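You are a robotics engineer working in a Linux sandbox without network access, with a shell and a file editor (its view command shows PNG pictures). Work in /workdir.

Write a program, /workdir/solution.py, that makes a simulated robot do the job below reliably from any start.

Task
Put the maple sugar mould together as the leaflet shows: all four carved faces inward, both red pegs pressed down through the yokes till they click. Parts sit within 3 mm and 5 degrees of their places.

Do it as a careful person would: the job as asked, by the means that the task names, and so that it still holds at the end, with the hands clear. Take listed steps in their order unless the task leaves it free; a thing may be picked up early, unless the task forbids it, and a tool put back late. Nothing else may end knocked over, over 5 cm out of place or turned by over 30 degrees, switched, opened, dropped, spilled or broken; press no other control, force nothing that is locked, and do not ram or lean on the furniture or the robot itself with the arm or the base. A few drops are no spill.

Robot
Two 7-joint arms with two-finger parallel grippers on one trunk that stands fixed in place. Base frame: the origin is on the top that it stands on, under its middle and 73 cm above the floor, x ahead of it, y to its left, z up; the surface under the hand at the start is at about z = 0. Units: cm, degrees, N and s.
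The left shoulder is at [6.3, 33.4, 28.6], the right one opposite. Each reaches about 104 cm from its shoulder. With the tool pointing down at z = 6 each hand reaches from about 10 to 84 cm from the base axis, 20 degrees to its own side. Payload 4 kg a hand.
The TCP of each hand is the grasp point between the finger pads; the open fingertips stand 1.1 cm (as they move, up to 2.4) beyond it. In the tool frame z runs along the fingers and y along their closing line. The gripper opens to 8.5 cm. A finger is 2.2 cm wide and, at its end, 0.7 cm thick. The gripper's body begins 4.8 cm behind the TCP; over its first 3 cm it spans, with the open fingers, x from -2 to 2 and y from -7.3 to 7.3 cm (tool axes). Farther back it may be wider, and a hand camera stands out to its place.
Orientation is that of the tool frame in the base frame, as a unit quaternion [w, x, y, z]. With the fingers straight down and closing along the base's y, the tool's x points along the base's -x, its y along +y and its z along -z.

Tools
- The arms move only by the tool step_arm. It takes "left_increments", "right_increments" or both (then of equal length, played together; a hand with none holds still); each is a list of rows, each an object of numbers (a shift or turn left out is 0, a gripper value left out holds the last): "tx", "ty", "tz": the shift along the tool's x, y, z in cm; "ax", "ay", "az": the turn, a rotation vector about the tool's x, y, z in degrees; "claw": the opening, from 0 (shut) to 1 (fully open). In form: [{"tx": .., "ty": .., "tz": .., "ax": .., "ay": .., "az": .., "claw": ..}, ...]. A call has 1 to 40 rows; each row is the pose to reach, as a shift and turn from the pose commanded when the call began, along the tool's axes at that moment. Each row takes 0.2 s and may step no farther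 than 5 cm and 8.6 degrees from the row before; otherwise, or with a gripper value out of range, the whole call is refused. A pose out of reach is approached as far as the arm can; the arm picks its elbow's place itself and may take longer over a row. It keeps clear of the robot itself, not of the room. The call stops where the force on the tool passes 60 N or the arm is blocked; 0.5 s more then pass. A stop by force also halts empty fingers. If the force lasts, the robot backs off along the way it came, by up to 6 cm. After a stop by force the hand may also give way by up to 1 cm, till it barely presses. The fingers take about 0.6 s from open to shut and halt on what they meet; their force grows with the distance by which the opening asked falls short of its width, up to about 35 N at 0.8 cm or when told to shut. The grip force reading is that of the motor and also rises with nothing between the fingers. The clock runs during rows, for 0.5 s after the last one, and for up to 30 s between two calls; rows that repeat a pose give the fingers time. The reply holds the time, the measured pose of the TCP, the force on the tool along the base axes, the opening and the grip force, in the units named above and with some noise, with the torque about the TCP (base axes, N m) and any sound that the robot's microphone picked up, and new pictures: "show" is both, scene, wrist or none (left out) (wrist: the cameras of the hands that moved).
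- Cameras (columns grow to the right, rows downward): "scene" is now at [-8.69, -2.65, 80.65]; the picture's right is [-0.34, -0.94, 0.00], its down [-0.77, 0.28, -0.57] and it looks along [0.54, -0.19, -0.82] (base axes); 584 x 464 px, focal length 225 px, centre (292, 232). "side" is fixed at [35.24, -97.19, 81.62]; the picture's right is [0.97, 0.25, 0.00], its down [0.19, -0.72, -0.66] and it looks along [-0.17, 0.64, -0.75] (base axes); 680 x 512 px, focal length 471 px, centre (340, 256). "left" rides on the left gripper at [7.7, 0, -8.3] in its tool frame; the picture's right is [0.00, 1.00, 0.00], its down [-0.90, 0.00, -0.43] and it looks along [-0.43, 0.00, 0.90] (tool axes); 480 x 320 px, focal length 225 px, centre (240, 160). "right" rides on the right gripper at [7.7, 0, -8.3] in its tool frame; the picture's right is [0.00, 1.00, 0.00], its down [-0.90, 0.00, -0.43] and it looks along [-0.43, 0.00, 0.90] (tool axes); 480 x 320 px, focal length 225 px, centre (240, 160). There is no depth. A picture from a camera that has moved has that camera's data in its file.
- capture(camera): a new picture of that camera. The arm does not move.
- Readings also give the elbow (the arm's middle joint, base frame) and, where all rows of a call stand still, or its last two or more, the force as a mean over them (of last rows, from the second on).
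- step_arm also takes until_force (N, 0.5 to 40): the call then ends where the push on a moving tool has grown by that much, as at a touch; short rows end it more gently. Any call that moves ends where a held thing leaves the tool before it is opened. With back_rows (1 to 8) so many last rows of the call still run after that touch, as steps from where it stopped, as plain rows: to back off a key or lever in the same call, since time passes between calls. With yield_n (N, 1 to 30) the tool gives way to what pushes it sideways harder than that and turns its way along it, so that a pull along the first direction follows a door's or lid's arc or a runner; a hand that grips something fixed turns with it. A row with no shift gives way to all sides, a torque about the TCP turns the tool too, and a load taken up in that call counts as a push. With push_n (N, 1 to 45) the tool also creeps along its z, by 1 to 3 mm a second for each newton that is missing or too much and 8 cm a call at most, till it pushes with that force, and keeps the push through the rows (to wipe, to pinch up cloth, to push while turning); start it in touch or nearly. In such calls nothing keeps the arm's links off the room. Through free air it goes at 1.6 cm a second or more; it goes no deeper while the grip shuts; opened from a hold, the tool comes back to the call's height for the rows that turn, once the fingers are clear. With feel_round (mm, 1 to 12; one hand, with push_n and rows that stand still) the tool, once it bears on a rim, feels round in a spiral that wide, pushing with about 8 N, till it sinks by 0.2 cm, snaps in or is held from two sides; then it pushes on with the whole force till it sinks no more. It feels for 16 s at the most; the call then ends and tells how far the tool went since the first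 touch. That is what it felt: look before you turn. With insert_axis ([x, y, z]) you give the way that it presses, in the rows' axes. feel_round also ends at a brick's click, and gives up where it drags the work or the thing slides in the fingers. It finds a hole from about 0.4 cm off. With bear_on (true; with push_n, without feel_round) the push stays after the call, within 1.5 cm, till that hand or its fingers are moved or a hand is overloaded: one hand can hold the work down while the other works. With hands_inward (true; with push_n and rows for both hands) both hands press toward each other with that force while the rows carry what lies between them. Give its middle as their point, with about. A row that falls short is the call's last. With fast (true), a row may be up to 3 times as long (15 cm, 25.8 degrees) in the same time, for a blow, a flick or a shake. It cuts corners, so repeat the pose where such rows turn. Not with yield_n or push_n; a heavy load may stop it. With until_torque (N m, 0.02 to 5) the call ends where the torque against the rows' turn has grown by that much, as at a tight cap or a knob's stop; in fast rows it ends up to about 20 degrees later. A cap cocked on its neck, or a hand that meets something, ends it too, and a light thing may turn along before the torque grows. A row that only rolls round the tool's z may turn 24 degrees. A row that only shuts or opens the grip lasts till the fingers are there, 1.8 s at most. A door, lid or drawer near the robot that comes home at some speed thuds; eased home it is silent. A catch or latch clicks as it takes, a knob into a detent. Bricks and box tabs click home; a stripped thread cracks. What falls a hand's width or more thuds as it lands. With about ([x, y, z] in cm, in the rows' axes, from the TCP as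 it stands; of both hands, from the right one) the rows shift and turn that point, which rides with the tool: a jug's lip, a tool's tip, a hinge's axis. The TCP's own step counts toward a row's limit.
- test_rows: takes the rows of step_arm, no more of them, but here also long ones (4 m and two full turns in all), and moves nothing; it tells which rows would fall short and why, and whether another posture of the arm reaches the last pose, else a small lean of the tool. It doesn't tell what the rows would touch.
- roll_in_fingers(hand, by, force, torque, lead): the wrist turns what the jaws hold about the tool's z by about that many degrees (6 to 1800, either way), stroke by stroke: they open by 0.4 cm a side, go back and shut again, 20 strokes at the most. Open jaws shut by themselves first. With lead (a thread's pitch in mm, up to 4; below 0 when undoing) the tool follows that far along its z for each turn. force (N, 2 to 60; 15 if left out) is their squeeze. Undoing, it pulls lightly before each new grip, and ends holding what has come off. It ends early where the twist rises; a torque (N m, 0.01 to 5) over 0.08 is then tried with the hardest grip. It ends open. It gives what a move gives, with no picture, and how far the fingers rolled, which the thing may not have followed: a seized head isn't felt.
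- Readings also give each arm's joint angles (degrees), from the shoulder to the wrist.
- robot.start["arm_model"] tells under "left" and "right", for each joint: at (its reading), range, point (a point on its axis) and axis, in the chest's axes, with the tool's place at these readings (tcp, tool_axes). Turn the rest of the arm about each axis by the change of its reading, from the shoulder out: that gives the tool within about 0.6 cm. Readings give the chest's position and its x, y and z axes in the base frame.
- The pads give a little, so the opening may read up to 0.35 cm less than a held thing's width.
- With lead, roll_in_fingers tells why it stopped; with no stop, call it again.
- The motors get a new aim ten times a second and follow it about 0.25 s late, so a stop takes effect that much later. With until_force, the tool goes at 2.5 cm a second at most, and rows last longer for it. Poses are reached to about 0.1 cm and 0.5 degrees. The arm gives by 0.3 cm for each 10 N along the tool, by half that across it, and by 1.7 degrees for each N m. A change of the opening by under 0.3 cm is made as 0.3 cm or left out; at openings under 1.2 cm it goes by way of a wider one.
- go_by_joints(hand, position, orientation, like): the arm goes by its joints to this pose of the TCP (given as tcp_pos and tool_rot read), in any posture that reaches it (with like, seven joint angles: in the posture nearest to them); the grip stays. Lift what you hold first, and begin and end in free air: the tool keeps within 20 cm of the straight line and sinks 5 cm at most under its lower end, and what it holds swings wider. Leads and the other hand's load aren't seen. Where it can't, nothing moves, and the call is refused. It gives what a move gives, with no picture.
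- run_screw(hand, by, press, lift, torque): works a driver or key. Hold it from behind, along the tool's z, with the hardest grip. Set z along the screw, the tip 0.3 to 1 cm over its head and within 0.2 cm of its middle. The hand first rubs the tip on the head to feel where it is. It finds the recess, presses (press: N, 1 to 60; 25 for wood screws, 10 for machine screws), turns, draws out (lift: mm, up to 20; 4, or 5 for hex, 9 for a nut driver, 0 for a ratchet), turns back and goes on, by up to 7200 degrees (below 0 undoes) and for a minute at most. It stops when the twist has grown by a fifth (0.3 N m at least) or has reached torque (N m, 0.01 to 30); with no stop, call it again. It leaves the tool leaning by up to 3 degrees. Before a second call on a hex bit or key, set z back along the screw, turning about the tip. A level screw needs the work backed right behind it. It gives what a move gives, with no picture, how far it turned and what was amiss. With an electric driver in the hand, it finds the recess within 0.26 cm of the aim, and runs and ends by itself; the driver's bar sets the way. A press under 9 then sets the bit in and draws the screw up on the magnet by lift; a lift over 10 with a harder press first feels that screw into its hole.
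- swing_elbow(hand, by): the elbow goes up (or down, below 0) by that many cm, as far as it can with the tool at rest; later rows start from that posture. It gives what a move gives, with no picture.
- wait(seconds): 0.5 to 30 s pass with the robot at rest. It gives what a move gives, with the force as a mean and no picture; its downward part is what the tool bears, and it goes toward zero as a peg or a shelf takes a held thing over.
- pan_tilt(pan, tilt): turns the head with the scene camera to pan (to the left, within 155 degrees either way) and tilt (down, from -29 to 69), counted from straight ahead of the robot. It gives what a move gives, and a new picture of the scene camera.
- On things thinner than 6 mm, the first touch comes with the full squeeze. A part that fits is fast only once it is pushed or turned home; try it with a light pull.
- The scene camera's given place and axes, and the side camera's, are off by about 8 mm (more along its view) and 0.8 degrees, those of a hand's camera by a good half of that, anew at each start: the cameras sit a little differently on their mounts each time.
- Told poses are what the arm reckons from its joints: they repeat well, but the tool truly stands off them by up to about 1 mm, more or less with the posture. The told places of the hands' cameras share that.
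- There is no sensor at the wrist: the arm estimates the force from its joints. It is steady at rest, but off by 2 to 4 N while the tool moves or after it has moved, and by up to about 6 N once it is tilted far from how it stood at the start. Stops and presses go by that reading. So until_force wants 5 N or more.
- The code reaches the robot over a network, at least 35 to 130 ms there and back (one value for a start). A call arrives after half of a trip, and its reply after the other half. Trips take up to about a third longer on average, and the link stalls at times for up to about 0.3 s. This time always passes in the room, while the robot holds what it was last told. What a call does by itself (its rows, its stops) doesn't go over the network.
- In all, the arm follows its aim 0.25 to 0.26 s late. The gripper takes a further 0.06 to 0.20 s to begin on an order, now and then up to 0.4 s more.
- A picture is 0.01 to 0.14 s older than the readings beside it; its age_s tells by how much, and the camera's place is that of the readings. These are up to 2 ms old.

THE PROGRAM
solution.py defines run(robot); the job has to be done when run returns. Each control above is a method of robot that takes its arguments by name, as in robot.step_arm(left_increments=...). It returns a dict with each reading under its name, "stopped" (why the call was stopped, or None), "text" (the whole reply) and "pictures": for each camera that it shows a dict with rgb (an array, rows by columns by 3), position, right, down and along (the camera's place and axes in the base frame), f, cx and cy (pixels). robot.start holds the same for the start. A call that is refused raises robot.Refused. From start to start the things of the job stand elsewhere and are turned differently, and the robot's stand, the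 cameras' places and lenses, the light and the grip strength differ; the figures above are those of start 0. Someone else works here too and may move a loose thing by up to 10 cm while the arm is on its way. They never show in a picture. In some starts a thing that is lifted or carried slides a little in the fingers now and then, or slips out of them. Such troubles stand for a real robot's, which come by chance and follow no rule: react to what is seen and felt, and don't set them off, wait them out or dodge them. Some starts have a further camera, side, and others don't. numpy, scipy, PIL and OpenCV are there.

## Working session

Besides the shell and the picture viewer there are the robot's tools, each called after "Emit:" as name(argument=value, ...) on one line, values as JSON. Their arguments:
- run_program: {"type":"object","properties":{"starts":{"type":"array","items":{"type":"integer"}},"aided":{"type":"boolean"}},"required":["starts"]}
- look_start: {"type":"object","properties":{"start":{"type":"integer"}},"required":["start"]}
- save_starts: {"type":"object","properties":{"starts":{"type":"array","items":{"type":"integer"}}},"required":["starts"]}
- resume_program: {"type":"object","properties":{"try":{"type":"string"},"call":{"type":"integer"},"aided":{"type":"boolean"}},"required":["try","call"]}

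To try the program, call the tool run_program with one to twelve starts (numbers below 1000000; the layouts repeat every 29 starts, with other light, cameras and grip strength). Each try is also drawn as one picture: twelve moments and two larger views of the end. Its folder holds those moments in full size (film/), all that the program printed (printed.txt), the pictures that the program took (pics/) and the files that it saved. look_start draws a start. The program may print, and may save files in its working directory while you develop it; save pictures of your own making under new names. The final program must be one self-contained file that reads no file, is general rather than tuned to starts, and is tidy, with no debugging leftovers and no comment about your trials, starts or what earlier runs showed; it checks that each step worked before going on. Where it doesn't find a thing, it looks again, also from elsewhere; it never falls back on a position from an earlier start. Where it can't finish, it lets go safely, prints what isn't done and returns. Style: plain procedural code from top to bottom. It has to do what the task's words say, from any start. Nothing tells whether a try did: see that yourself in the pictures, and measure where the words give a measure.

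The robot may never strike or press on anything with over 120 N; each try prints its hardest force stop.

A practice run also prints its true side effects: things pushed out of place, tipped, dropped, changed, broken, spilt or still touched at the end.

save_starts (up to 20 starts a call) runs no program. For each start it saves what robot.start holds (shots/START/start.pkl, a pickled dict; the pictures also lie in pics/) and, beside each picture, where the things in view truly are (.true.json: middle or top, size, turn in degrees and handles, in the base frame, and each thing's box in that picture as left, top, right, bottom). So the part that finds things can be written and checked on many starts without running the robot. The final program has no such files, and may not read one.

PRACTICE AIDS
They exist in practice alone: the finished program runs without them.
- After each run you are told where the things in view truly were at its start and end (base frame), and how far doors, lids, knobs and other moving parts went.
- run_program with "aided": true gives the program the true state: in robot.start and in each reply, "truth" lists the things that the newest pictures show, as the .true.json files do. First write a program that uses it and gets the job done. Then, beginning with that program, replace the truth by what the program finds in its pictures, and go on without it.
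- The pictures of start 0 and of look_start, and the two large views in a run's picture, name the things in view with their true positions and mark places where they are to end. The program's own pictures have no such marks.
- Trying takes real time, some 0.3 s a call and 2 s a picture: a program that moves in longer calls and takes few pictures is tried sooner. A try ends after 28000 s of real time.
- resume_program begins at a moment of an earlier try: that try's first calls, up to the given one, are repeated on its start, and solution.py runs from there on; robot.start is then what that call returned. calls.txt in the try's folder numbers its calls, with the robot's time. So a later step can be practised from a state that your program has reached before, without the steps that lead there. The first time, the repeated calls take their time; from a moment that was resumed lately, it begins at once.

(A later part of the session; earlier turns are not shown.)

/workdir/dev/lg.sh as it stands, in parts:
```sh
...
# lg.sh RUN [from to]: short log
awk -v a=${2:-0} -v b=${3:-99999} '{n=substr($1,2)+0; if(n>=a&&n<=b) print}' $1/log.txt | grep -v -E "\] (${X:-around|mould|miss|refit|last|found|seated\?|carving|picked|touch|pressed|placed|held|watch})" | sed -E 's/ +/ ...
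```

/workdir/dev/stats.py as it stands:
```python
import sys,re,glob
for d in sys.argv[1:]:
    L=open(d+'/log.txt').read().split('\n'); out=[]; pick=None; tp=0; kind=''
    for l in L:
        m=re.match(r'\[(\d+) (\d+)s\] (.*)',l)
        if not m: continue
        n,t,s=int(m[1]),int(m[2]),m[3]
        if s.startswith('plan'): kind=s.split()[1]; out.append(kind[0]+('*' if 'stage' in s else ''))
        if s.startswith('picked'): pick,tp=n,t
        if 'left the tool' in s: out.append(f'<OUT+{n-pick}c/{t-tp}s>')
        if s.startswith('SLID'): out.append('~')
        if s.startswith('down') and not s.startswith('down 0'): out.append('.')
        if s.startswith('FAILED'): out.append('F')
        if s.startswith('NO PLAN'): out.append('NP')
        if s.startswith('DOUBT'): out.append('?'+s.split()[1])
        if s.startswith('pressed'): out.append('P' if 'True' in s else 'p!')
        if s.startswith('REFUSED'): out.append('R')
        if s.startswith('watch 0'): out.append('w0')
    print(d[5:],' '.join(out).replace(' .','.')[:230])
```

Emit:
run_program(starts=[19,20,21,22,23,25,26,28,0,2,3,11])

```text
start 19: the program ran to its end; ended at 2838 s after 875 calls; force stops 0; side effects: none; picture: runs/015_start19/film.png
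truly, at the start (base frame, cm): mould base middle [19.0, 11.1, 1.1], turned 73.0 degrees; mould side middle [20.4, 40.7, 3.3], turned -109.0 degrees; mould end middle [12.5, -11.8, 3.9], turned -106.0 degrees; notched yoke middle [20.2, -24.6, 1.5], turned 111.0 degrees; mould side middle [31.7, 31.2, 3.3], turned -97.0 degrees; mould end middle [27.1, -16.0, 3.9], turned -129.0 degrees; notched yoke middle [31.0, -29.3, 1.5], turned 167.0 degrees; locking peg middle [42.5, -21.4, 5.3], turned 91.0 degrees; locking peg middle [42.5, -26.4, 5.3], turned 91.0 degrees; water pitcher middle [51.2, 2.9, 9.5], turned 120.0 degrees; plastic tumbler middle [51.0, -24.0, 5.3], turned 90.0 degrees; plastic tumbler middle [54.0, -33.0, 5.3], turned 90.0 degrees; plastic tumbler middle [54.0, -15.0, 5.3], turned 90.0 degrees; peg block middle [42.5, -23.9, 1.6], turned -89.0 degrees; leaflet middle [47.5, 40.5, 13.3], turned -94.0 degrees
truly, at the end (base frame, cm): mould base middle [20.9, -1.9, 1.1], turned 80.0 degrees; mould side middle [17.6, -1.3, 4.7], turned 80.0 degrees; mould end middle [20.0, -6.8, 6.1], turned 170.0 degrees; notched yoke middle [20.2, -24.6, 1.5], turned 111.0 degrees; mould side middle [24.3, -2.5, 4.7], turned -100.0 degrees; mould end middle [21.8, 3.0, 6.1], turned -10.0 degrees; notched yoke middle [19.6, -9.5, 8.0], turned 80.0 degrees; locking peg middle [42.5, -21.4, 5.3], turned 91.0 degrees; locking peg middle [42.5, -26.4, 5.3], turned 91.0 degrees; leaflet middle [47.5, 40.5, 13.3], turned -94.0 degrees; plastic tumbler middle [54.0, -33.0, 5.3], turned 90.0 degrees; peg block middle [42.5, -23.9, 1.6], turned -89.0 degrees; plastic tumbler middle [51.0, -24.0, 5.3], turned 90.0 degrees
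TIME CAP
Not done: 2 of the 2 yokes not in place.
Not done: 2 of the 2 pegs not in place.

start 20: the program ran to its end; ended at 2723 s after 1046 calls; force stops 4, the hardest at 70 N; side effects: none; picture: runs/015_start20/film.png
truly, at the start (base frame, cm): mould base middle [15.2, -3.5, 1.1], turned 94.0 degrees; mould side middle [20.7, 19.5, 3.3], turned -104.0 degrees; mould end middle [28.2, -35.0, 3.9], turned -115.0 degrees; notched yoke middle [30.7, -57.9, 1.5], turned -49.0 degrees; mould side middle [33.9, 21.0, 3.3], turned -76.0 degrees; mould end middle [13.0, -48.3, 3.9], turned -79.0 degrees; notched yoke middle [25.9, -22.3, 1.5], turned -2.0 degrees; locking peg middle [32.7, -43.5, 5.3], turned 99.0 degrees; locking peg middle [33.4, -48.4, 5.3], turned 99.0 degrees; plastic tumbler middle [54.0, -53.0, 5.3], turned 90.0 degrees; plastic tumbler middle [51.0, -44.0, 5.3], turned 90.0 degrees; water pitcher middle [51.2, -17.1, 9.5], turned 120.0 degrees; plastic tumbler middle [54.0, -35.0, 5.3], turned 90.0 degrees; peg block middle [33.0, -45.9, 1.6], turned -81.0 degrees; leaflet middle [48.7, 19.8, 13.3], turned -90.0 degrees
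truly, at the end (base frame, cm): mould base middle [15.7, -3.6, 1.1], turned 94.0 degrees; mould side middle [19.1, -3.3, 4.7], turned -86.0 degrees; mould end middle [16.0, -8.6, 6.1], turned -176.0 degrees; notched yoke middle [32.1, -61.0, 1.0], turned 144.0 degrees; mould side middle [12.3, -3.8, 4.7], turned 94.0 degrees; mould end middle [15.3, 1.4, 6.1], turned 4.0 degrees; notched yoke middle [16.2, -11.1, 7.5], turned 94.0 degrees; locking peg middle [32.7, -43.5, 5.3], turned 99.0 degrees; locking peg middle [33.4, -48.4, 5.3], turned 99.0 degrees; cubby 11 door middle [17.9, 77.1, 37.8], turned to 0.0 degrees (shut 0.0, open 95.0); cubby 12 door middle [47.9, 77.1, 37.8], turned to 0.0 degrees (shut 0.0, open 95.0); peg block middle [33.0, -45.9, 1.6], turned -81.0 degrees; plastic tumbler middle [51.0, -44.0, 5.3], turned 90.0 degrees; plastic tumbler middle [54.0, -53.0, 5.3], turned 90.0 degrees; plastic tumbler middle [54.0, -35.0, 5.3], turned 90.0 degrees; leaflet middle [48.7, 19.8, 13.3], turned -90.0 degrees
truly, parts that move: cubby 12 door turns from 0 (shut) to 95 (open) degrees: 0 at the start, 0 to 0 on the way, 0 at the end; cubby 11 door turns from 0 (shut) to 95 (open) degrees: 0 at the start, 0 to 0 on the way, 0 at the end
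TIME CAP
Not done: 1 of the 2 yokes not in place.
Not done: 2 of the 2 pegs not in place.

start 21: the program ran to its end; ended at 2676 s after 763 calls; force stops 0; side effects: none; picture: runs/015_start21/film.png
truly, at the start (base frame, cm): mould base middle [24.4, 21.9, 1.1], turned 174.0 degrees; mould side middle [27.1, 41.1, 3.3], turned -82.0 degrees; mould end middle [27.7, 4.8, 3.9], turned -77.0 degrees; notched yoke middle [17.0, 0.3, 1.5], turned -74.0 degrees; mould side middle [34.8, 43.0, 3.3], turned -102.0 degrees; mould end middle [11.8, -13.6, 3.9], turned -77.0 degrees; notched yoke middle [16.5, -20.3, 1.5], turned -173.0 degrees; locking peg middle [31.9, -24.0, 5.3], turned 81.0 degrees; locking peg middle [31.2, -29.0, 5.3], turned 81.0 degrees; plastic tumbler middle [54.0, -5.0, 5.3], turned 90.0 degrees; plastic tumbler middle [51.0, -14.0, 5.3], turned 90.0 degrees; water pitcher middle [51.2, 12.9, 9.5], turned 120.0 degrees; plastic tumbler middle [54.0, -23.0, 5.3], turned 90.0 degrees; leaflet middle [56.4, 50.0, 13.3], turned -92.0 degrees; peg block middle [31.6, -26.5, 1.6], turned -99.0 degrees
truly, at the end (base frame, cm): mould base middle [24.5, 21.8, 1.1], turned 174.0 degrees; mould side middle [24.8, 25.5, 4.7], turned -6.0 degrees; mould end middle [19.5, 22.4, 6.1], turned 85.0 degrees; notched yoke middle [17.0, 0.3, 1.5], turned -74.0 degrees; mould side middle [24.1, 18.1, 4.8], turned 174.0 degrees; mould end middle [29.5, 21.9, 9.2], turned -96.0 degrees; notched yoke middle [16.5, -20.3, 1.5], turned -173.0 degrees; locking peg middle [31.9, -24.0, 5.3], turned 81.0 degrees; locking peg middle [31.2, -29.0, 5.3], turned 81.0 degrees; leaflet middle [56.4, 50.0, 13.3], turned -92.0 degrees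; peg block middle [31.6, -26.5, 1.6], turned -99.0 degrees
TIME CAP
Not done: 1 of the 2 ends not in place.
Not done: 2 of the 2 yokes not in place.
Not done: 2 of the 2 pegs not in place.

start 22: the program ran to its end; ended at 1610 s after 609 calls; force stops 0; side effects: none; picture: runs/015_start22/film.png
truly, at the start (base frame, cm): mould base middle [27.9, 13.8, 1.1], turned -176.0 degrees; mould side middle [16.7, 36.4, 3.3], turned -113.0 degrees; mould end middle [26.4, -15.6, 3.9], turned -58.0 degrees; notched yoke middle [32.7, -35.0, 1.5], turned -4.0 degrees; mould side middle [36.8, 36.7, 3.3], turned -100.0 degrees; mould end middle [17.5, -26.9, 3.9], turned -79.0 degrees; notched yoke middle [16.0, 1.3, 1.5], turned -96.0 degrees; locking peg middle [37.1, -18.7, 5.3], turned 89.0 degrees; locking peg middle [37.0, -23.7, 5.3], turned 89.0 degrees; plastic tumbler middle [54.0, -15.0, 5.3], turned 90.0 degrees; plastic tumbler middle [51.0, -24.0, 5.3], turned 90.0 degrees; water pitcher middle [51.2, 2.9, 9.5], turned 120.0 degrees; peg block middle [37.1, -21.2, 1.6], turned -91.0 degrees; plastic tumbler middle [54.0, -33.0, 5.3], turned 90.0 degrees; leaflet middle [52.8, 41.2, 13.3], turned -90.0 degrees
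truly, at the end (base frame, cm): mould base middle [28.1, 13.8, 1.1], turned -176.0 degrees; mould side middle [28.3, 10.3, 4.7], turned -176.0 degrees; mould end middle [33.1, 14.1, 6.1], turned -86.0 degrees; notched yoke middle [35.6, 14.2, 7.5], turned 4.0 degrees; mould side middle [27.9, 17.1, 4.7], turned 4.0 degrees; mould end middle [23.1, 13.4, 6.1], turned 94.0 degrees; notched yoke middle [20.6, 13.2, 7.5], turned 4.0 degrees; locking peg middle [35.5, 14.2, 6.1], turned -14.0 degrees; locking peg middle [20.6, 13.2, 6.1], turned 4.0 degrees; leaflet middle [52.8, 41.2, 13.3], turned -90.0 degrees; plastic tumbler middle [54.0, -33.0, 5.3], turned 90.0 degrees; peg block middle [37.1, -21.3, 1.6], turned -91.0 degrees; plastic tumbler middle [51.0, -24.0, 5.3], turned 90.0 degrees
The mould is together.

start 23: the program ran to its end; ended at 2714 s after 828 calls; force stops 0; side effects: none; picture: runs/015_start23/film.png
truly, at the start (base frame, cm): mould base middle [26.4, 15.1, 1.1], turned -88.0 degrees; mould side middle [23.5, 38.1, 3.3], turned -59.0 degrees; mould end middle [14.4, -11.8, 3.9], turned -61.0 degrees; notched yoke middle [16.6, -22.2, 1.5], turned -45.0 degrees; mould side middle [35.8, 30.4, 3.3], turned -90.0 degrees; mould end middle [25.4, -21.8, 3.9], turned -59.0 degrees; notched yoke middle [8.6, 3.2, 1.5], turned 12.0 degrees; locking peg middle [33.8, -25.5, 5.3], turned 93.0 degrees; locking peg middle [34.1, -30.5, 5.3], turned 93.0 degrees; leaflet middle [53.4, 38.8, 13.3], turned -81.0 degrees; water pitcher middle [51.2, 2.9, 9.5], turned 120.0 degrees; plastic tumbler middle [54.0, -15.0, 5.3], turned 90.0 degrees; plastic tumbler middle [51.0, -24.0, 5.3], turned 90.0 degrees; plastic tumbler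 middle [54.0, -33.0, 5.3], turned 90.0 degrees; peg block middle [33.9, -28.0, 1.6], turned -87.0 degrees
truly, at the end (base frame, cm): mould base middle [26.3, 15.0, 1.1], turned -88.0 degrees; mould side middle [22.9, 15.0, 4.7], turned 92.0 degrees; mould end middle [26.5, 10.1, 6.1], turned -178.0 degrees; notched yoke middle [26.6, 7.4, 8.0], turned -88.0 degrees; mould side middle [29.7, 15.2, 4.7], turned -88.0 degrees; mould end middle [26.1, 20.1, 6.1], turned 2.0 degrees; notched yoke middle [26.1, 22.6, 7.5], turned -88.0 degrees; locking peg middle [33.8, -25.5, 5.3], turned 93.0 degrees; locking peg middle [34.1, -30.5, 5.3], turned 93.0 degrees; leaflet middle [53.4, 38.8, 13.3], turned -81.0 degrees; peg block middle [33.9, -28.0, 1.6], turned -87.0 degrees; plastic tumbler middle [54.0, -33.0, 5.3], turned 90.0 degrees; plastic tumbler middle [51.0, -24.0, 5.3], turned 90.0 degrees
TIME CAP
Not done: 1 of the 2 yokes not in place.
Not done: 2 of the 2 pegs not in place.

start 25: the program ran to its end; ended at 1511 s after 575 calls; force stops 0; side effects: none; picture: runs/015_start25/film.png
truly, at the start (base frame, cm): mould base middle [33.4, 11.5, 1.1], turned -93.0 degrees; mould side middle [14.3, 26.4, 3.3], turned -99.0 degrees; mould end middle [34.6, -18.7, 3.9], turned -63.0 degrees; notched yoke middle [44.3, -28.2, 1.5], turned -177.0 degrees; mould side middle [28.5, 39.2, 3.3], turned -109.0 degrees; mould end middle [19.8, -21.5, 3.9], turned -53.0 degrees; notched yoke middle [26.6, -19.5, 1.5], turned 6.0 degrees; locking peg middle [36.1, -30.6, 5.3], turned 91.0 degrees; locking peg middle [36.2, -35.6, 5.3], turned 91.0 degrees; plastic tumbler middle [51.0, -24.0, 5.3], turned 90.0 degrees; plastic tumbler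 middle [54.0, -15.0, 5.3], turned 90.0 degrees; plastic tumbler middle [54.0, -33.0, 5.3], turned 90.0 degrees; water pitcher middle [51.2, 2.9, 9.5], turned 120.0 degrees; peg block middle [36.1, -33.1, 1.6], turned -89.0 degrees; leaflet middle [55.9, 41.2, 13.3], turned -90.0 degrees
truly, at the end (base frame, cm): mould base middle [33.4, 11.5, 1.1], turned -93.0 degrees; mould side middle [30.0, 11.7, 4.7], turned 87.0 degrees; mould end middle [33.1, 6.5, 6.1], turned 177.0 degrees; notched yoke middle [33.8, 18.9, 7.5], turned 87.0 degrees; mould side middle [36.8, 11.3, 4.7], turned -93.0 degrees; mould end middle [33.7, 16.5, 6.1], turned -3.0 degrees; notched yoke middle [32.9, 3.9, 7.5], turned -93.0 degrees; locking peg middle [33.7, 18.9, 6.1], turned -135.0 degrees; locking peg middle [32.9, 4.0, 6.1], turned 86.0 degrees; leaflet middle [55.9, 41.2, 13.3], turned -90.0 degrees; peg block middle [36.1, -33.1, 1.6], turned -90.0 degrees; plastic tumbler middle [54.0, -33.0, 5.3], turned 90.0 degrees; plastic tumbler middle [51.0, -24.0, 5.3], turned 90.0 degrees
The mould is together.

start 26: the program ran to its end; ended at 2883 s after 814 calls; force stops 0; side effects: none; picture: runs/015_start26/film.png
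truly, at the start (base frame, cm): mould base middle [24.7, 28.2, 1.1], turned -15.0 degrees; mould side middle [23.8, 50.8, 3.3], turned -105.0 degrees; mould end middle [12.7, 3.5, 3.9], turned -125.0 degrees; notched yoke middle [33.3, 6.8, 1.5], turned 98.0 degrees; mould side middle [35.5, 49.0, 3.3], turned -68.0 degrees; mould end middle [15.7, -4.6, 3.9], turned -83.0 degrees; notched yoke middle [41.0, -33.2, 1.5], turned 87.0 degrees; locking peg middle [38.5, -16.2, 5.3], turned 89.0 degrees; locking peg middle [38.4, -21.2, 5.3], turned 89.0 degrees; leaflet middle [54.3, 47.5, 13.3], turned -93.0 degrees; water pitcher middle [51.2, 12.9, 9.5], turned 120.0 degrees; plastic tumbler middle [54.0, -5.0, 5.3], turned 90.0 degrees; plastic tumbler middle [51.0, -14.0, 5.3], turned 90.0 degrees; peg block middle [38.5, -18.7, 1.6], turned -91.0 degrees; plastic tumbler middle [54.0, -23.0, 5.3], turned 90.0 degrees
truly, at the end (base frame, cm): mould base middle [24.8, 28.2, 1.1], turned -16.0 degrees; mould side middle [23.9, 24.9, 4.7], turned 164.0 degrees; mould end middle [32.6, 26.8, 8.7], turned -42.0 degrees; notched yoke middle [33.3, 6.8, 1.5], turned 98.0 degrees; mould side middle [25.6, 31.5, 4.7], turned -16.0 degrees; mould end middle [19.9, 29.6, 6.1], turned 75.0 degrees; notched yoke middle [41.0, -33.2, 1.5], turned 87.0 degrees; locking peg middle [38.5, -16.2, 5.3], turned 89.0 degrees; locking peg middle [38.4, -21.2, 5.3], turned 89.0 degrees; leaflet middle [54.3, 47.5, 13.3], turned -93.0 degrees
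TIME CAP
Not done: 1 of the 2 ends not in place.
Not done: 2 of the 2 yokes not in place.
Not done: 2 of the 2 pegs not in place.

start 28: the program ran to its end; ended at 2628 s after 687 calls; force stops 0; side effects: none; picture: runs/015_start28/film.png
truly, at the start (base frame, cm): mould base middle [21.7, 18.8, 1.1], turned -86.0 degrees; mould side middle [19.2, 47.3, 3.3], turned -95.0 degrees; mould end middle [15.2, -9.3, 3.9], turned -99.0 degrees; notched yoke middle [26.8, -1.8, 1.5], turned -26.0 degrees; mould side middle [32.3, 32.0, 3.3], turned -91.0 degrees; mould end middle [20.5, -17.5, 3.9], turned -92.0 degrees; notched yoke middle [15.7, -22.2, 1.5], turned 13.0 degrees; locking peg middle [37.4, -24.9, 5.3], turned 78.0 degrees; locking peg middle [36.4, -29.8, 5.3], turned 78.0 degrees; water pitcher middle [46.2, 7.9, 9.5], turned 120.0 degrees; leaflet middle [46.5, 43.5, 13.3], turned -87.0 degrees; plastic tumbler middle [46.0, -19.0, 5.3], turned 90.0 degrees; plastic tumbler middle [49.0, -10.0, 5.3], turned 90.0 degrees; plastic tumbler middle [49.0, -28.0, 5.3], turned 90.0 degrees; peg block middle [36.9, -27.4, 1.6], turned -102.0 degrees
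truly, at the end (base frame, cm): mould base middle [21.8, 18.8, 1.1], turned -86.0 degrees; mould side middle [18.4, 18.6, 4.7], turned 94.0 degrees; mould end middle [15.2, -9.3, 3.9], turned -99.0 degrees; notched yoke middle [26.8, -1.8, 1.5], turned -26.0 degrees; mould side middle [26.1, 19.1, 5.2], turned -86.0 degrees; mould end middle [20.5, -17.5, 3.9], turned -92.0 degrees; notched yoke middle [15.7, -22.2, 1.5], turned 13.0 degrees; locking peg middle [37.4, -24.9, 5.3], turned 78.0 degrees; locking peg middle [36.4, -29.8, 5.3], turned 78.0 degrees; leaflet middle [46.5, 43.5, 13.3], turned -87.0 degrees; peg block middle [36.9, -27.4, 1.6], turned -102.0 degrees; plastic tumbler middle [49.0, -28.0, 5.3], turned 90.0 degrees
TIME CAP
Not done: 1 of the 2 sides not in place.
Not done: 2 of the 2 ends not in place.
Not done: 2 of the 2 yokes not in place.
Not done: 2 of the 2 pegs not in place.

start 0: the program ran to its end; ended at 1278 s after 525 calls; force stops 0; side effects: none; picture: runs/015_start0/film.png
truly, at the start (base frame, cm): mould base middle [14.7, -8.2, 1.1], turned 91.0 degrees; mould side middle [28.0, 20.1, 3.3], turned -97.0 degrees; mould end middle [17.8, -39.2, 3.9], turned -125.0 degrees; notched yoke middle [40.9, -65.6, 1.5], turned -73.0 degrees; mould side middle [34.7, 16.8, 3.3], turned -79.0 degrees; mould end middle [26.5, -40.6, 3.9], turned -89.0 degrees; notched yoke middle [33.3, -27.0, 1.5], turned 26.0 degrees; locking peg middle [36.0, -49.4, 5.3], turned 99.0 degrees; locking peg middle [36.7, -54.3, 5.3], turned 99.0 degrees; plastic tumbler middle [51.0, -44.0, 5.3], turned 90.0 degrees; water pitcher middle [51.2, -17.1, 9.5], turned 120.0 degrees; plastic tumbler middle [54.0, -53.0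, 5.3], turned 90.0 degrees; plastic tumbler middle [54.0, -35.0, 5.3], turned 90.0 degrees; peg block middle [36.4, -51.8, 1.6], turned -81.0 degrees; leaflet middle [51.2, 18.9, 13.3], turned -98.0 degrees
truly, at the end (base frame, cm): mould base middle [14.7, -8.2, 1.1], turned 91.0 degrees; mould side middle [18.2, -8.1, 4.7], turned -89.0 degrees; mould end middle [14.8, -13.1, 6.1], turned -179.0 degrees; notched yoke middle [14.7, -0.6, 7.5], turned -89.0 degrees; mould side middle [11.4, -8.2, 4.7], turned 91.0 degrees; mould end middle [14.7, -3.2, 6.1], turned 1.0 degrees; notched yoke middle [14.9, -15.6, 7.5], turned 91.0 degrees; locking peg middle [14.7, -0.6, 6.1], turned -89.0 degrees; locking peg middle [14.9, -15.5, 6.1], turned -34.0 degrees; cubby 12 door middle [47.9, 77.1, 37.8], turned to 0.0 degrees (shut 0.0, open 95.0); peg block middle [36.3, -51.8, 1.6], turned -81.0 degrees; plastic tumbler middle [51.0, -44.0, 5.3], turned 90.0 degrees; plastic tumbler middle [54.0, -53.0, 5.3], turned 90.0 degrees; plastic tumbler middle [54.0, -35.0, 5.3], turned 90.0 degrees
truly, parts that move: cubby 12 door turns from 0 (shut) to 95 (open) degrees: 0 at the start, 0 to 0 on the way, 0 at the end; cubby 11 door turns from 0 (shut) to 95 (open) degrees: 0 at the start, 0 to 0 on the way, 0 at the end
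The mould is together.

start 2: the program ran to its end; ended at 1289 s after 646 calls; force stops 0; side effects: none; picture: runs/015_start2/film.png
truly, at the start (base frame, cm): mould base middle [17.9, 5.0, 1.1], turned -109.0 degrees; mould side middle [18.5, 34.6, 3.3], turned -84.0 degrees; mould end middle [20.2, -23.6, 3.9], turned -116.0 degrees; notched yoke middle [29.9, -14.4, 1.5], turned 52.0 degrees; mould side middle [24.5, 37.9, 3.3], turned -92.0 degrees; mould end middle [17.8, -35.5, 3.9], turned -94.0 degrees; notched yoke middle [10.3, -21.5, 1.5], turned 132.0 degrees; locking peg middle [30.0, -26.7, 5.3], turned 97.0 degrees; locking peg middle [30.6, -31.7, 5.3], turned 97.0 degrees; plastic tumbler middle [49.0, -38.0, 5.3], turned 90.0 degrees; plastic tumbler middle [46.0, -29.0, 5.3], turned 90.0 degrees; water pitcher middle [46.2, -2.1, 9.5], turned 120.0 degrees; plastic tumbler middle [49.0, -20.0, 5.3], turned 90.0 degrees; peg block middle [30.3, -29.2, 1.6], turned -83.0 degrees; leaflet middle [46.9, 35.7, 13.3], turned -96.0 degrees
truly, at the end (base frame, cm): mould base middle [17.7, 4.7, 1.1], turned -109.0 degrees; mould side middle [14.5, 5.7, 4.7], turned 71.0 degrees; mould end middle [16.0, -0.1, 6.1], turned 161.0 degrees; notched yoke middle [20.2, 11.7, 7.5], turned -109.0 degrees; mould side middle [20.9, 3.5, 4.7], turned -109.0 degrees; mould end middle [19.3, 9.4, 6.1], turned -19.0 degrees; notched yoke middle [15.2, -2.5, 7.5], turned 71.0 degrees; locking peg middle [15.2, -2.5, 6.1], turned 71.0 degrees; locking peg middle [20.2, 11.6, 6.1], turned 52.0 degrees; leaflet middle [46.9, 35.7, 13.3], turned -96.0 degrees; plastic tumbler middle [49.0, -38.0, 5.3], turned 90.0 degrees; peg block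 middle [30.3, -29.2, 1.6], turned -83.0 degrees; plastic tumbler middle [46.0, -29.0, 5.3], turned 90.0 degrees; cubby 12 door middle [42.9, 92.1, 37.8], turned to 0.0 degrees (shut 0.0, open 95.0)
truly, parts that move: cubby 11 door turns from 0 (shut) to 95 (open) degrees: 0 at the start, 0 to 0 on the way, 0 at the end; cubby 12 door turns from 0 (shut) to 95 (open) degrees: 0 at the start, 0 to 0 on the way, 0 at the end
The mould is together.

start 3: the program ran to its end; ended at 2853 s after 736 calls; force stops 0; side effects: none; picture: runs/015_start3/film.png
truly, at the start (base frame, cm): mould base middle [19.5, -17.8, 1.1], turned 157.0 degrees; mould side middle [26.2, 10.1, 3.3], turned -71.0 degrees; mould end middle [30.4, -33.4, 3.9], turned -65.0 degrees; notched yoke middle [15.3, -53.6, 1.5], turned -84.0 degrees; mould side middle [35.8, 18.6, 3.3], turned -102.0 degrees; mould end middle [17.9, -38.6, 3.9], turned -115.0 degrees; notched yoke middle [30.1, -50.9, 1.5], turned -20.0 degrees; locking peg middle [37.5, -48.2, 5.3], turned 92.0 degrees; locking peg middle [37.7, -53.2, 5.3], turned 92.0 degrees; plastic tumbler middle [54.0, -53.0, 5.3], turned 90.0 degrees; water pitcher middle [51.2, -17.1, 9.5], turned 120.0 degrees; plastic tumbler middle [51.0, -44.0, 5.3], turned 90.0 degrees; peg block middle [37.6, -50.7, 1.6], turned -88.0 degrees; plastic tumbler middle [54.0, -35.0, 5.3], turned 90.0 degrees; leaflet middle [51.2, 20.1, 13.3], turned -86.0 degrees
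truly, at the end (base frame, cm): mould base middle [21.3, -15.0, 1.1], turned 155.0 degrees; mould side middle [23.2, -11.4, 5.2], turned -25.0 degrees; mould end middle [30.4, -33.4, 3.9], turned -65.0 degrees; notched yoke middle [15.3, -53.6, 1.5], turned -84.0 degrees; mould side middle [19.9, -18.1, 4.7], turned 155.0 degrees; mould end middle [17.9, -38.6, 3.9], turned -115.0 degrees; notched yoke middle [30.1, -50.9, 1.5], turned -20.0 degrees; locking peg middle [37.5, -48.2, 5.3], turned 92.0 degrees; locking peg middle [37.7, -53.2, 5.3], turned 92.0 degrees; cubby 11 door middle [17.9, 77.1, 37.8], turned to 0.0 degrees (shut 0.0, open 95.0); cubby 12 door middle [47.9, 77.1, 37.8], turned to 0.0 degrees (shut 0.0, open 95.0); peg block middle [37.6, -50.7, 1.6], turned -88.0 degrees; plastic tumbler middle [51.0, -44.0, 5.3], turned 90.0 degrees; plastic tumbler middle [54.0, -53.0, 5.3], turned 90.0 degrees; plastic tumbler middle [54.0, -35.0, 5.3], turned 90.0 degrees; cubby 7 door middle [17.9, 77.1, 67.8], turned to 0.0 degrees (shut 0.0, open 95.0)
truly, parts that move: cubby 12 door turns from 0 (shut) to 95 (open) degrees: 0 at the start, 0 to 0 on the way, 0 at the end; cubby 11 door turns from 0 (shut) to 95 (open) degrees: 0 at the start, 0 to 0 on the way, 0 at the end; cubby 7 door turns from 0 (shut) to 95 (open) degrees: 0 at the start, 0 to 0 on the way, 0 at the end
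TIME CAP
Not done: 1 of the 2 sides not in place.
Not done: 2 of the 2 ends not in place.
Not done: 2 of the 2 yokes not in place.
Not done: 2 of the 2 pegs not in place.

start 11: the program ran to its end; ended at 2040 s after 760 calls; force stops 0; side effects: none; picture: runs/015_start11/film.png
truly, at the start (base frame, cm): mould base middle [15.0, 4.2, 1.1], turned -86.0 degrees; mould side middle [28.0, 20.4, 3.3], turned -89.0 degrees; mould end middle [31.9, -25.4, 3.9], turned -118.0 degrees; notched yoke middle [41.5, -59.8, 1.5], turned -72.0 degrees; mould side middle [39.4, 4.7, 3.3], turned -68.0 degrees; mould end middle [27.2, -44.5, 3.9], turned -87.0 degrees; notched yoke middle [24.4, -14.1, 1.5], turned 5.0 degrees; locking peg middle [36.3, -38.2, 5.3], turned 109.0 degrees; locking peg middle [37.9, -42.9, 5.3], turned 109.0 degrees; water pitcher middle [51.2, -17.1, 9.5], turned 120.0 degrees; leaflet middle [56.2, 16.8, 13.3], turned -89.0 degrees; plastic tumbler middle [51.0, -44.0, 5.3], turned 90.0 degrees; peg block middle [37.1, -40.5, 1.6], turned -71.0 degrees; plastic tumbler middle [54.0, -35.0, 5.3], turned 90.0 degrees; plastic tumbler middle [54.0, -53.0, 5.3], turned 90.0 degrees
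truly, at the end (base frame, cm): mould base middle [14.9, 4.6, 1.1], turned -87.0 degrees; mould side middle [18.3, 4.8, 4.7], turned -87.0 degrees; mould end middle [15.2, -0.4, 6.1], turned -177.0 degrees; notched yoke middle [14.5, 12.0, 7.5], turned 93.0 degrees; mould side middle [11.5, 4.4, 4.7], turned 93.0 degrees; mould end middle [14.7, 9.6, 6.1], turned 3.0 degrees; notched yoke middle [15.4, -2.9, 7.5], turned 93.0 degrees; locking peg middle [15.4, -2.9, 6.1], turned -105.0 degrees; locking peg middle [14.5, 12.1, 6.1], turned 94.0 degrees; cubby 11 door middle [17.9, 77.1, 37.8], turned to 0.0 degrees (shut 0.0, open 95.0); cubby 12 door middle [47.9, 77.1, 37.8], turned to 0.0 degrees (shut 0.0, open 95.0); peg block middle [37.1, -40.5, 1.6], turned -71.0 degrees; plastic tumbler middle [51.0, -44.0, 5.3], turned 90.0 degrees; plastic tumbler middle [54.0, -53.0, 5.3], turned 90.0 degrees; plastic tumbler middle [54.0, -35.0, 5.3], turned 90.0 degrees
truly, parts that move: cubby 12 door turns from 0 (shut) to 95 (open) degrees: 0 at the start, 0 to 0 on the way, 0 at the end; cubby 11 door turns from 0 (shut) to 95 (open) degrees: 0 at the start, 0 to 0 on the way, 0 at the end
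The mould is together.
```

```bash
cd /workdir; python3 dev/stats.py runs/015*; cat > dev/ev.sh <<'EOF'
#!/bin/bash
# ev.sh RUN [from to]: events only
awk -v a=${2:-0} -v b=${3:-99999} '{n=substr($1,2)+0; if(n>=a&&n<=b) print}' $1/log.txt | grep -E "plan |PUSH|pushed|NO PLAN|DROP|left the|FAILED|DOUBT|REFUSED|TIME|passed|blocked|${P:-zzzz}" | sed -E 's/ +/ /g; s/([0-9]\.[0-9])[0-9]+/\1/g; s/; the commanded.*//' | cut -c1-${W:-130}
EOF
chmod +x dev/ev.sh; for s in 28 3; do echo == $s; P="found side \[\(|seated\? side" W=170 dev/ev.sh runs/015_start$s 0 330; done
```

```text
015_start0 s <OUT+12c/23s> ~ s e e y y p P p <OUT+4c/8s> F NP F p* p ~ P
015_start11 s s e ~ e <OUT+3c/4s> F NP F e* ~ e y <OUT+6c/17s> F y y ~ ~. p P p <OUT+7c/20s> F p* <OUT+3c/10s> F p ~ P
015_start19 s <OUT+4c/6s> F s <OUT+3c/7s> F NP F s* ?side s ?side <OUT+5c/10s> F s* ?side F s* s s ?side e ~ e ~ y ~ <OUT+10c/21s> F NP F NP F NP F F
015_start2 s s.. e e ~ <OUT+11c/24s> F y <OUT+1c/1s> F y ?side F y ~ ~.......... ~.. F y ~ y p P p ~ P
015_start20 s <OUT+5c/8s> F s F s F s* s F s ?base F s F s F NP F NP F s* R s* s e <OUT+7c/18s> F s ?side F s e ~ y ~.... ~...... ~. ~. F y y <OUT+3c/4s> F F
015_start21 s s e e <OUT+12c/18s> F NP F NP F NP F NP F NP F NP F NP F NP F NP F NP F F
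015_start22 s s e <OUT+3c/4s> F NP F e* e e y y p <OUT+7c/17s> F P p P
015_start23 s s R <OUT+10c/25s> F e <OUT+5c/10s> F NP F e* e* e ~ e y <OUT+9c/16s> F y NP F NP F NP F NP F NP F F
015_start25 s s e e <OUT+12c/16s> F y. y ~ p P p <OUT+4c/6s> F NP F p P
015_start26 s <OUT+5c/7s> F s s e <OUT+4c/8s> F e NP F NP F NP F NP F NP F NP F NP F NP F NP F F
015_start28 s <OUT+6c/15s> F s NP F NP F NP F NP F NP F NP F NP F NP F NP F F
015_start3 s s <OUT+6c/17s> F NP F NP F NP F NP F NP F NP F NP F NP F NP F NP F F
== 28
[36 109s] found side [((0.9), 1871, [19.0, 47.4, 0.0, 0.0, 0.0, -95.1]), ((0.8), 3565, [32.2, 32.1, 0.0, 0.0, -0.0, -90.5])]
[50 165s] found side [((0.9), 2897, [19.0, 47.4, 0.0, 0.0, 0.0, -95.2]), ((0.8), 5777, [32.2, 32.0, -0.0, 0.0, -0.0, -90.6])]
[57 203s] plan side right 34.4 [ 2.6 0. 6.2 0. 180. 0. ] mould [ 25.0 19.0 1.3 0.0 0.0 -86.4]
[73 236s] DROP left the tool above side [25.1 16.3 18.7]
[75 240s] FAILED
[112 349s] found side [((0.9), 1873, [19.0, 47.4, 0.0, 0.0, 0.0, -95.2]), ((0.3), 3030, [25.3, 19.1, 1.3, 1.6, -0.4, -86.5]), ((0.3), 3476, [29.6, 21.7, 1.4, 15.4, -23.2,
[132 418s] found side [((0.9), 2889, [19.0, 47.4, 0.0, 0.0, 0.0, -95.2]), ((0.3), 5065, [25.3, 19.0, 1.3, 1.1, -1.1, -86.5]), ((0.2), 2188, [58.4, -26.1, 0.0, 0.0, -0.0, 
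[138 473s] plan side left 66.4 [ -3.0 0. 6.2 0. 165. 0. ] mould [18.3 18.6 1.3 0.0 -0.0 93.5]
[172 535s] seated? side [ 0.0 -0.0 0.0 -0.1 -0.0 0.2] 0.9 0.9 795.1
[172 535s] NO PLAN side
[172 535s] FAILED
[208 637s] seated? side [ 0.0 0.0 -0.0 0.0 -0.1 0.0] 0.9 0.9 3331.5
[208 637s] found side [((0.4), 3060, [25.3, 19.1, 1.4, 1.1, -0.3, -86.2]), ((0.3), 3472, [29.7, 21.8, 1.5, 16.9, -23.2, -84.3])]
[229 726s] seated? side [ 0.0 0.0 0.0 0.1 -0.0 0.0] 0.9 0.9 5817.1
[229 726s] found side [((0.3), 5407, [25.3, 19.0, 1.4, 0.8, -0.8, -86.3]), ((0.3), 4499, [29.8, 21.4, 1.9, 20.9, -22.0, -83.9])]
[233 758s] NO PLAN side
[233 758s] FAILED
[267 872s] seated? side [ 0.0 0.0 0.0 -0.1 -0.1 0.0] 0.9 0.9 3369.5
[267 872s] found side [((0.4), 3052, [25.3, 19.1, 1.4, 1.2, -0.4, -86.2]), ((0.3), 3605, [28.1, 20.3, 6.5, 114.2, 122.7, 16.1])]
[286 949s] seated? side [ 0.0 -0.0 0.0 -0.0 -0.0 0.1] 0.9 0.9 5587.1
[286 949s] found side [((0.3), 5472, [25.3, 19.0, 1.4, 1.0, -0.9, -86.3]), ((0.3), 4302, [29.9, 18.6, 1.8, 15.3, -24.9, -87.8])]
[290 982s] NO PLAN side
[290 982s] FAILED
[324 1096s] seated? side [ 0.0 0.0 0.0 -0.0 -0.1 0.0] 0.9 0.9 3368.5
[324 1096s] found side [((0.4), 3162, [26.6, 23.0, 7.7, 107.8, 117.1, 24.2]), ((0.4), 3060, [25.3, 19.1, 1.4, 1.1, -0.2, -86.2])]
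== 3
[36 95s] found side [((0.8), 3779, [26.2, 10.0, -0.0, 0.0, -0.0, -71.1]), ((0.8), 5145, [35.8, 18.5, -0.0, 0.0, -0.0, -101.6])]
[55 163s] found side [((0.8), 4458, [26.3, 10.1, 0.0, 0.0, -0.0, -71.0]), ((0.8), 5276, [35.8, 18.5, -0.0, 0.1, -0.1, -101.6])]
[55 163s] plan side left 0.7 [ 0. 0. 6.2 -180. 0. 0. ] mould [ 18.1 -20.9 1.3 0.0 0.1 157.3]
[86 232s] seated? side [-0.0 -0.1 -0.0 -1.0 0.0 -0.1 ] 0.8 0.8 817.3
[86 232s] plan side left 3.0 [ 0. 0. 6.2 -180. 0. 0. ] mould [ 20.8 -14.6 1.3 -0.0 0.0 -22.6 ]
[101 272s] DROP left the tool above side [ 20.8 -14.6 18.8]
[103 275s] FAILED
[139 382s] seated? side [-0.0 -0. 0.0 0.1 0.0 0.1] 0.8 0.8 3616.8
[139 382s] found side [((0.8), 3537, [21.1, -14.8, 1.8, -0.2, -2.4, -22.6]), ((0.1), 1783, [32.8, 56.4, -0.0, 0.0, -0.0, 90.0])]
[157 433s] seated? side [-0.0 -0.0 0.0 0.0 0.0 0.0] 0.8 0.8 5594.2
[157 433s] found side [((0.9), 5873, [21.1, -14.8, 1.8, -0.2, -2.4, -22.6])]
[157 433s] NO PLAN side
[157 433s] PUSH left [ 20.9 -14.7 10.7 155.8 90. -0. ] [ 6.9 12.0 0. ] True
[164 476s] pushed [ 6.9 12.0 -0.3] [-0.1 -0.1 0.5]
[165 476s] FAILED
[201 582s] seated? side [-0.0 0.0 -0.0 0.0 0.0 0.0] 0.8 0.8 3311.5
[201 582s] found side [((0.3), 3226, [22.9, -12.0, 1.7, 1.5, -1.1, -25.0]), ((0.2), 3742, [25.8, -7.6, 0.4, 20.6, -4.4, -23.2])]
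[222 688s] seated? side [-0.0 0.0 0.0 0.1 0.0 0.0] 0.8 0.8 6538.6
[222 688s] found side [((0.3), 6690, [22.9, -11.9, 1.6, 1.4, -1.2, -25.0]), ((0.3), 2543, [30.2, 45.7, -0.0, -0.0, -0.0, 0.0])]
[222 688s] NO PLAN side
[222 688s] FAILED
[256 830s] seated? side [-0.0 0.0 0.0 0.0 0.0 0.0] 0.8 0.8 3539.5
[256 830s] found side [((0.3), 3241, [22.9, -11.9, 1.7, 1.7, -0.9, -25.1]), ((0.2), 4125, [26.3, -7.9, 0.4, 19.8, -3.5, -23.5])]
[275 918s] seated? side [-0.0 0.0 0.0 0.0 0.0 0.1] 0.8 0.8 5784.8
[275 918s] found side [((0.3), 5705, [23.0, -11.9, 1.7, 2.2, -1.3, -25.0]), ((0.3), 2542, [30.2, 45.7, -0.0, -0.0, 0.0, 0.1])]
[275 918s] NO PLAN side
[275 918s] FAILED
[309 1054s] seated? side [-0.0 0.0 -0.0 0.0 0.1 0.0] 0.8 0.8 3516.7
[309 1054s] found side [((0.3), 3203, [22.9, -12.0, 1.6, 1.6, -0.8, -25.0]), ((0.3), 2555, [30.2, 45.7, -0.0, -0.0, -0.0, 0.1])]
```

```bash
cd /workdir && python3 - <<'EOF'
from PIL import Image
ims=[Image.open(f'runs/015_start{s}/film.png').crop((60,600,580,1000)) for s in (28,3,21,26,23,19)]
o=Image.new('RGB',(520*3,800))
for i,m in enumerate(ims): o.paste(m,(520*(i%3),400*(i//3)))
o.save('/tmp/b.png')
EOF
ls runs/015_start28/film; python3 dev/see.py runs/015_start28 118 122 126 131 -n; cp /tmp/a.png /tmp/c.png
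```

```text
00_0s.png
01_59s.png
02_143s.png
03_217s.png
04_369s.png
05_541s.png
06_895s.png
07_1249s.png
08_1559s.png
09_1829s.png
10_2274s.png
11_2628s.png
```

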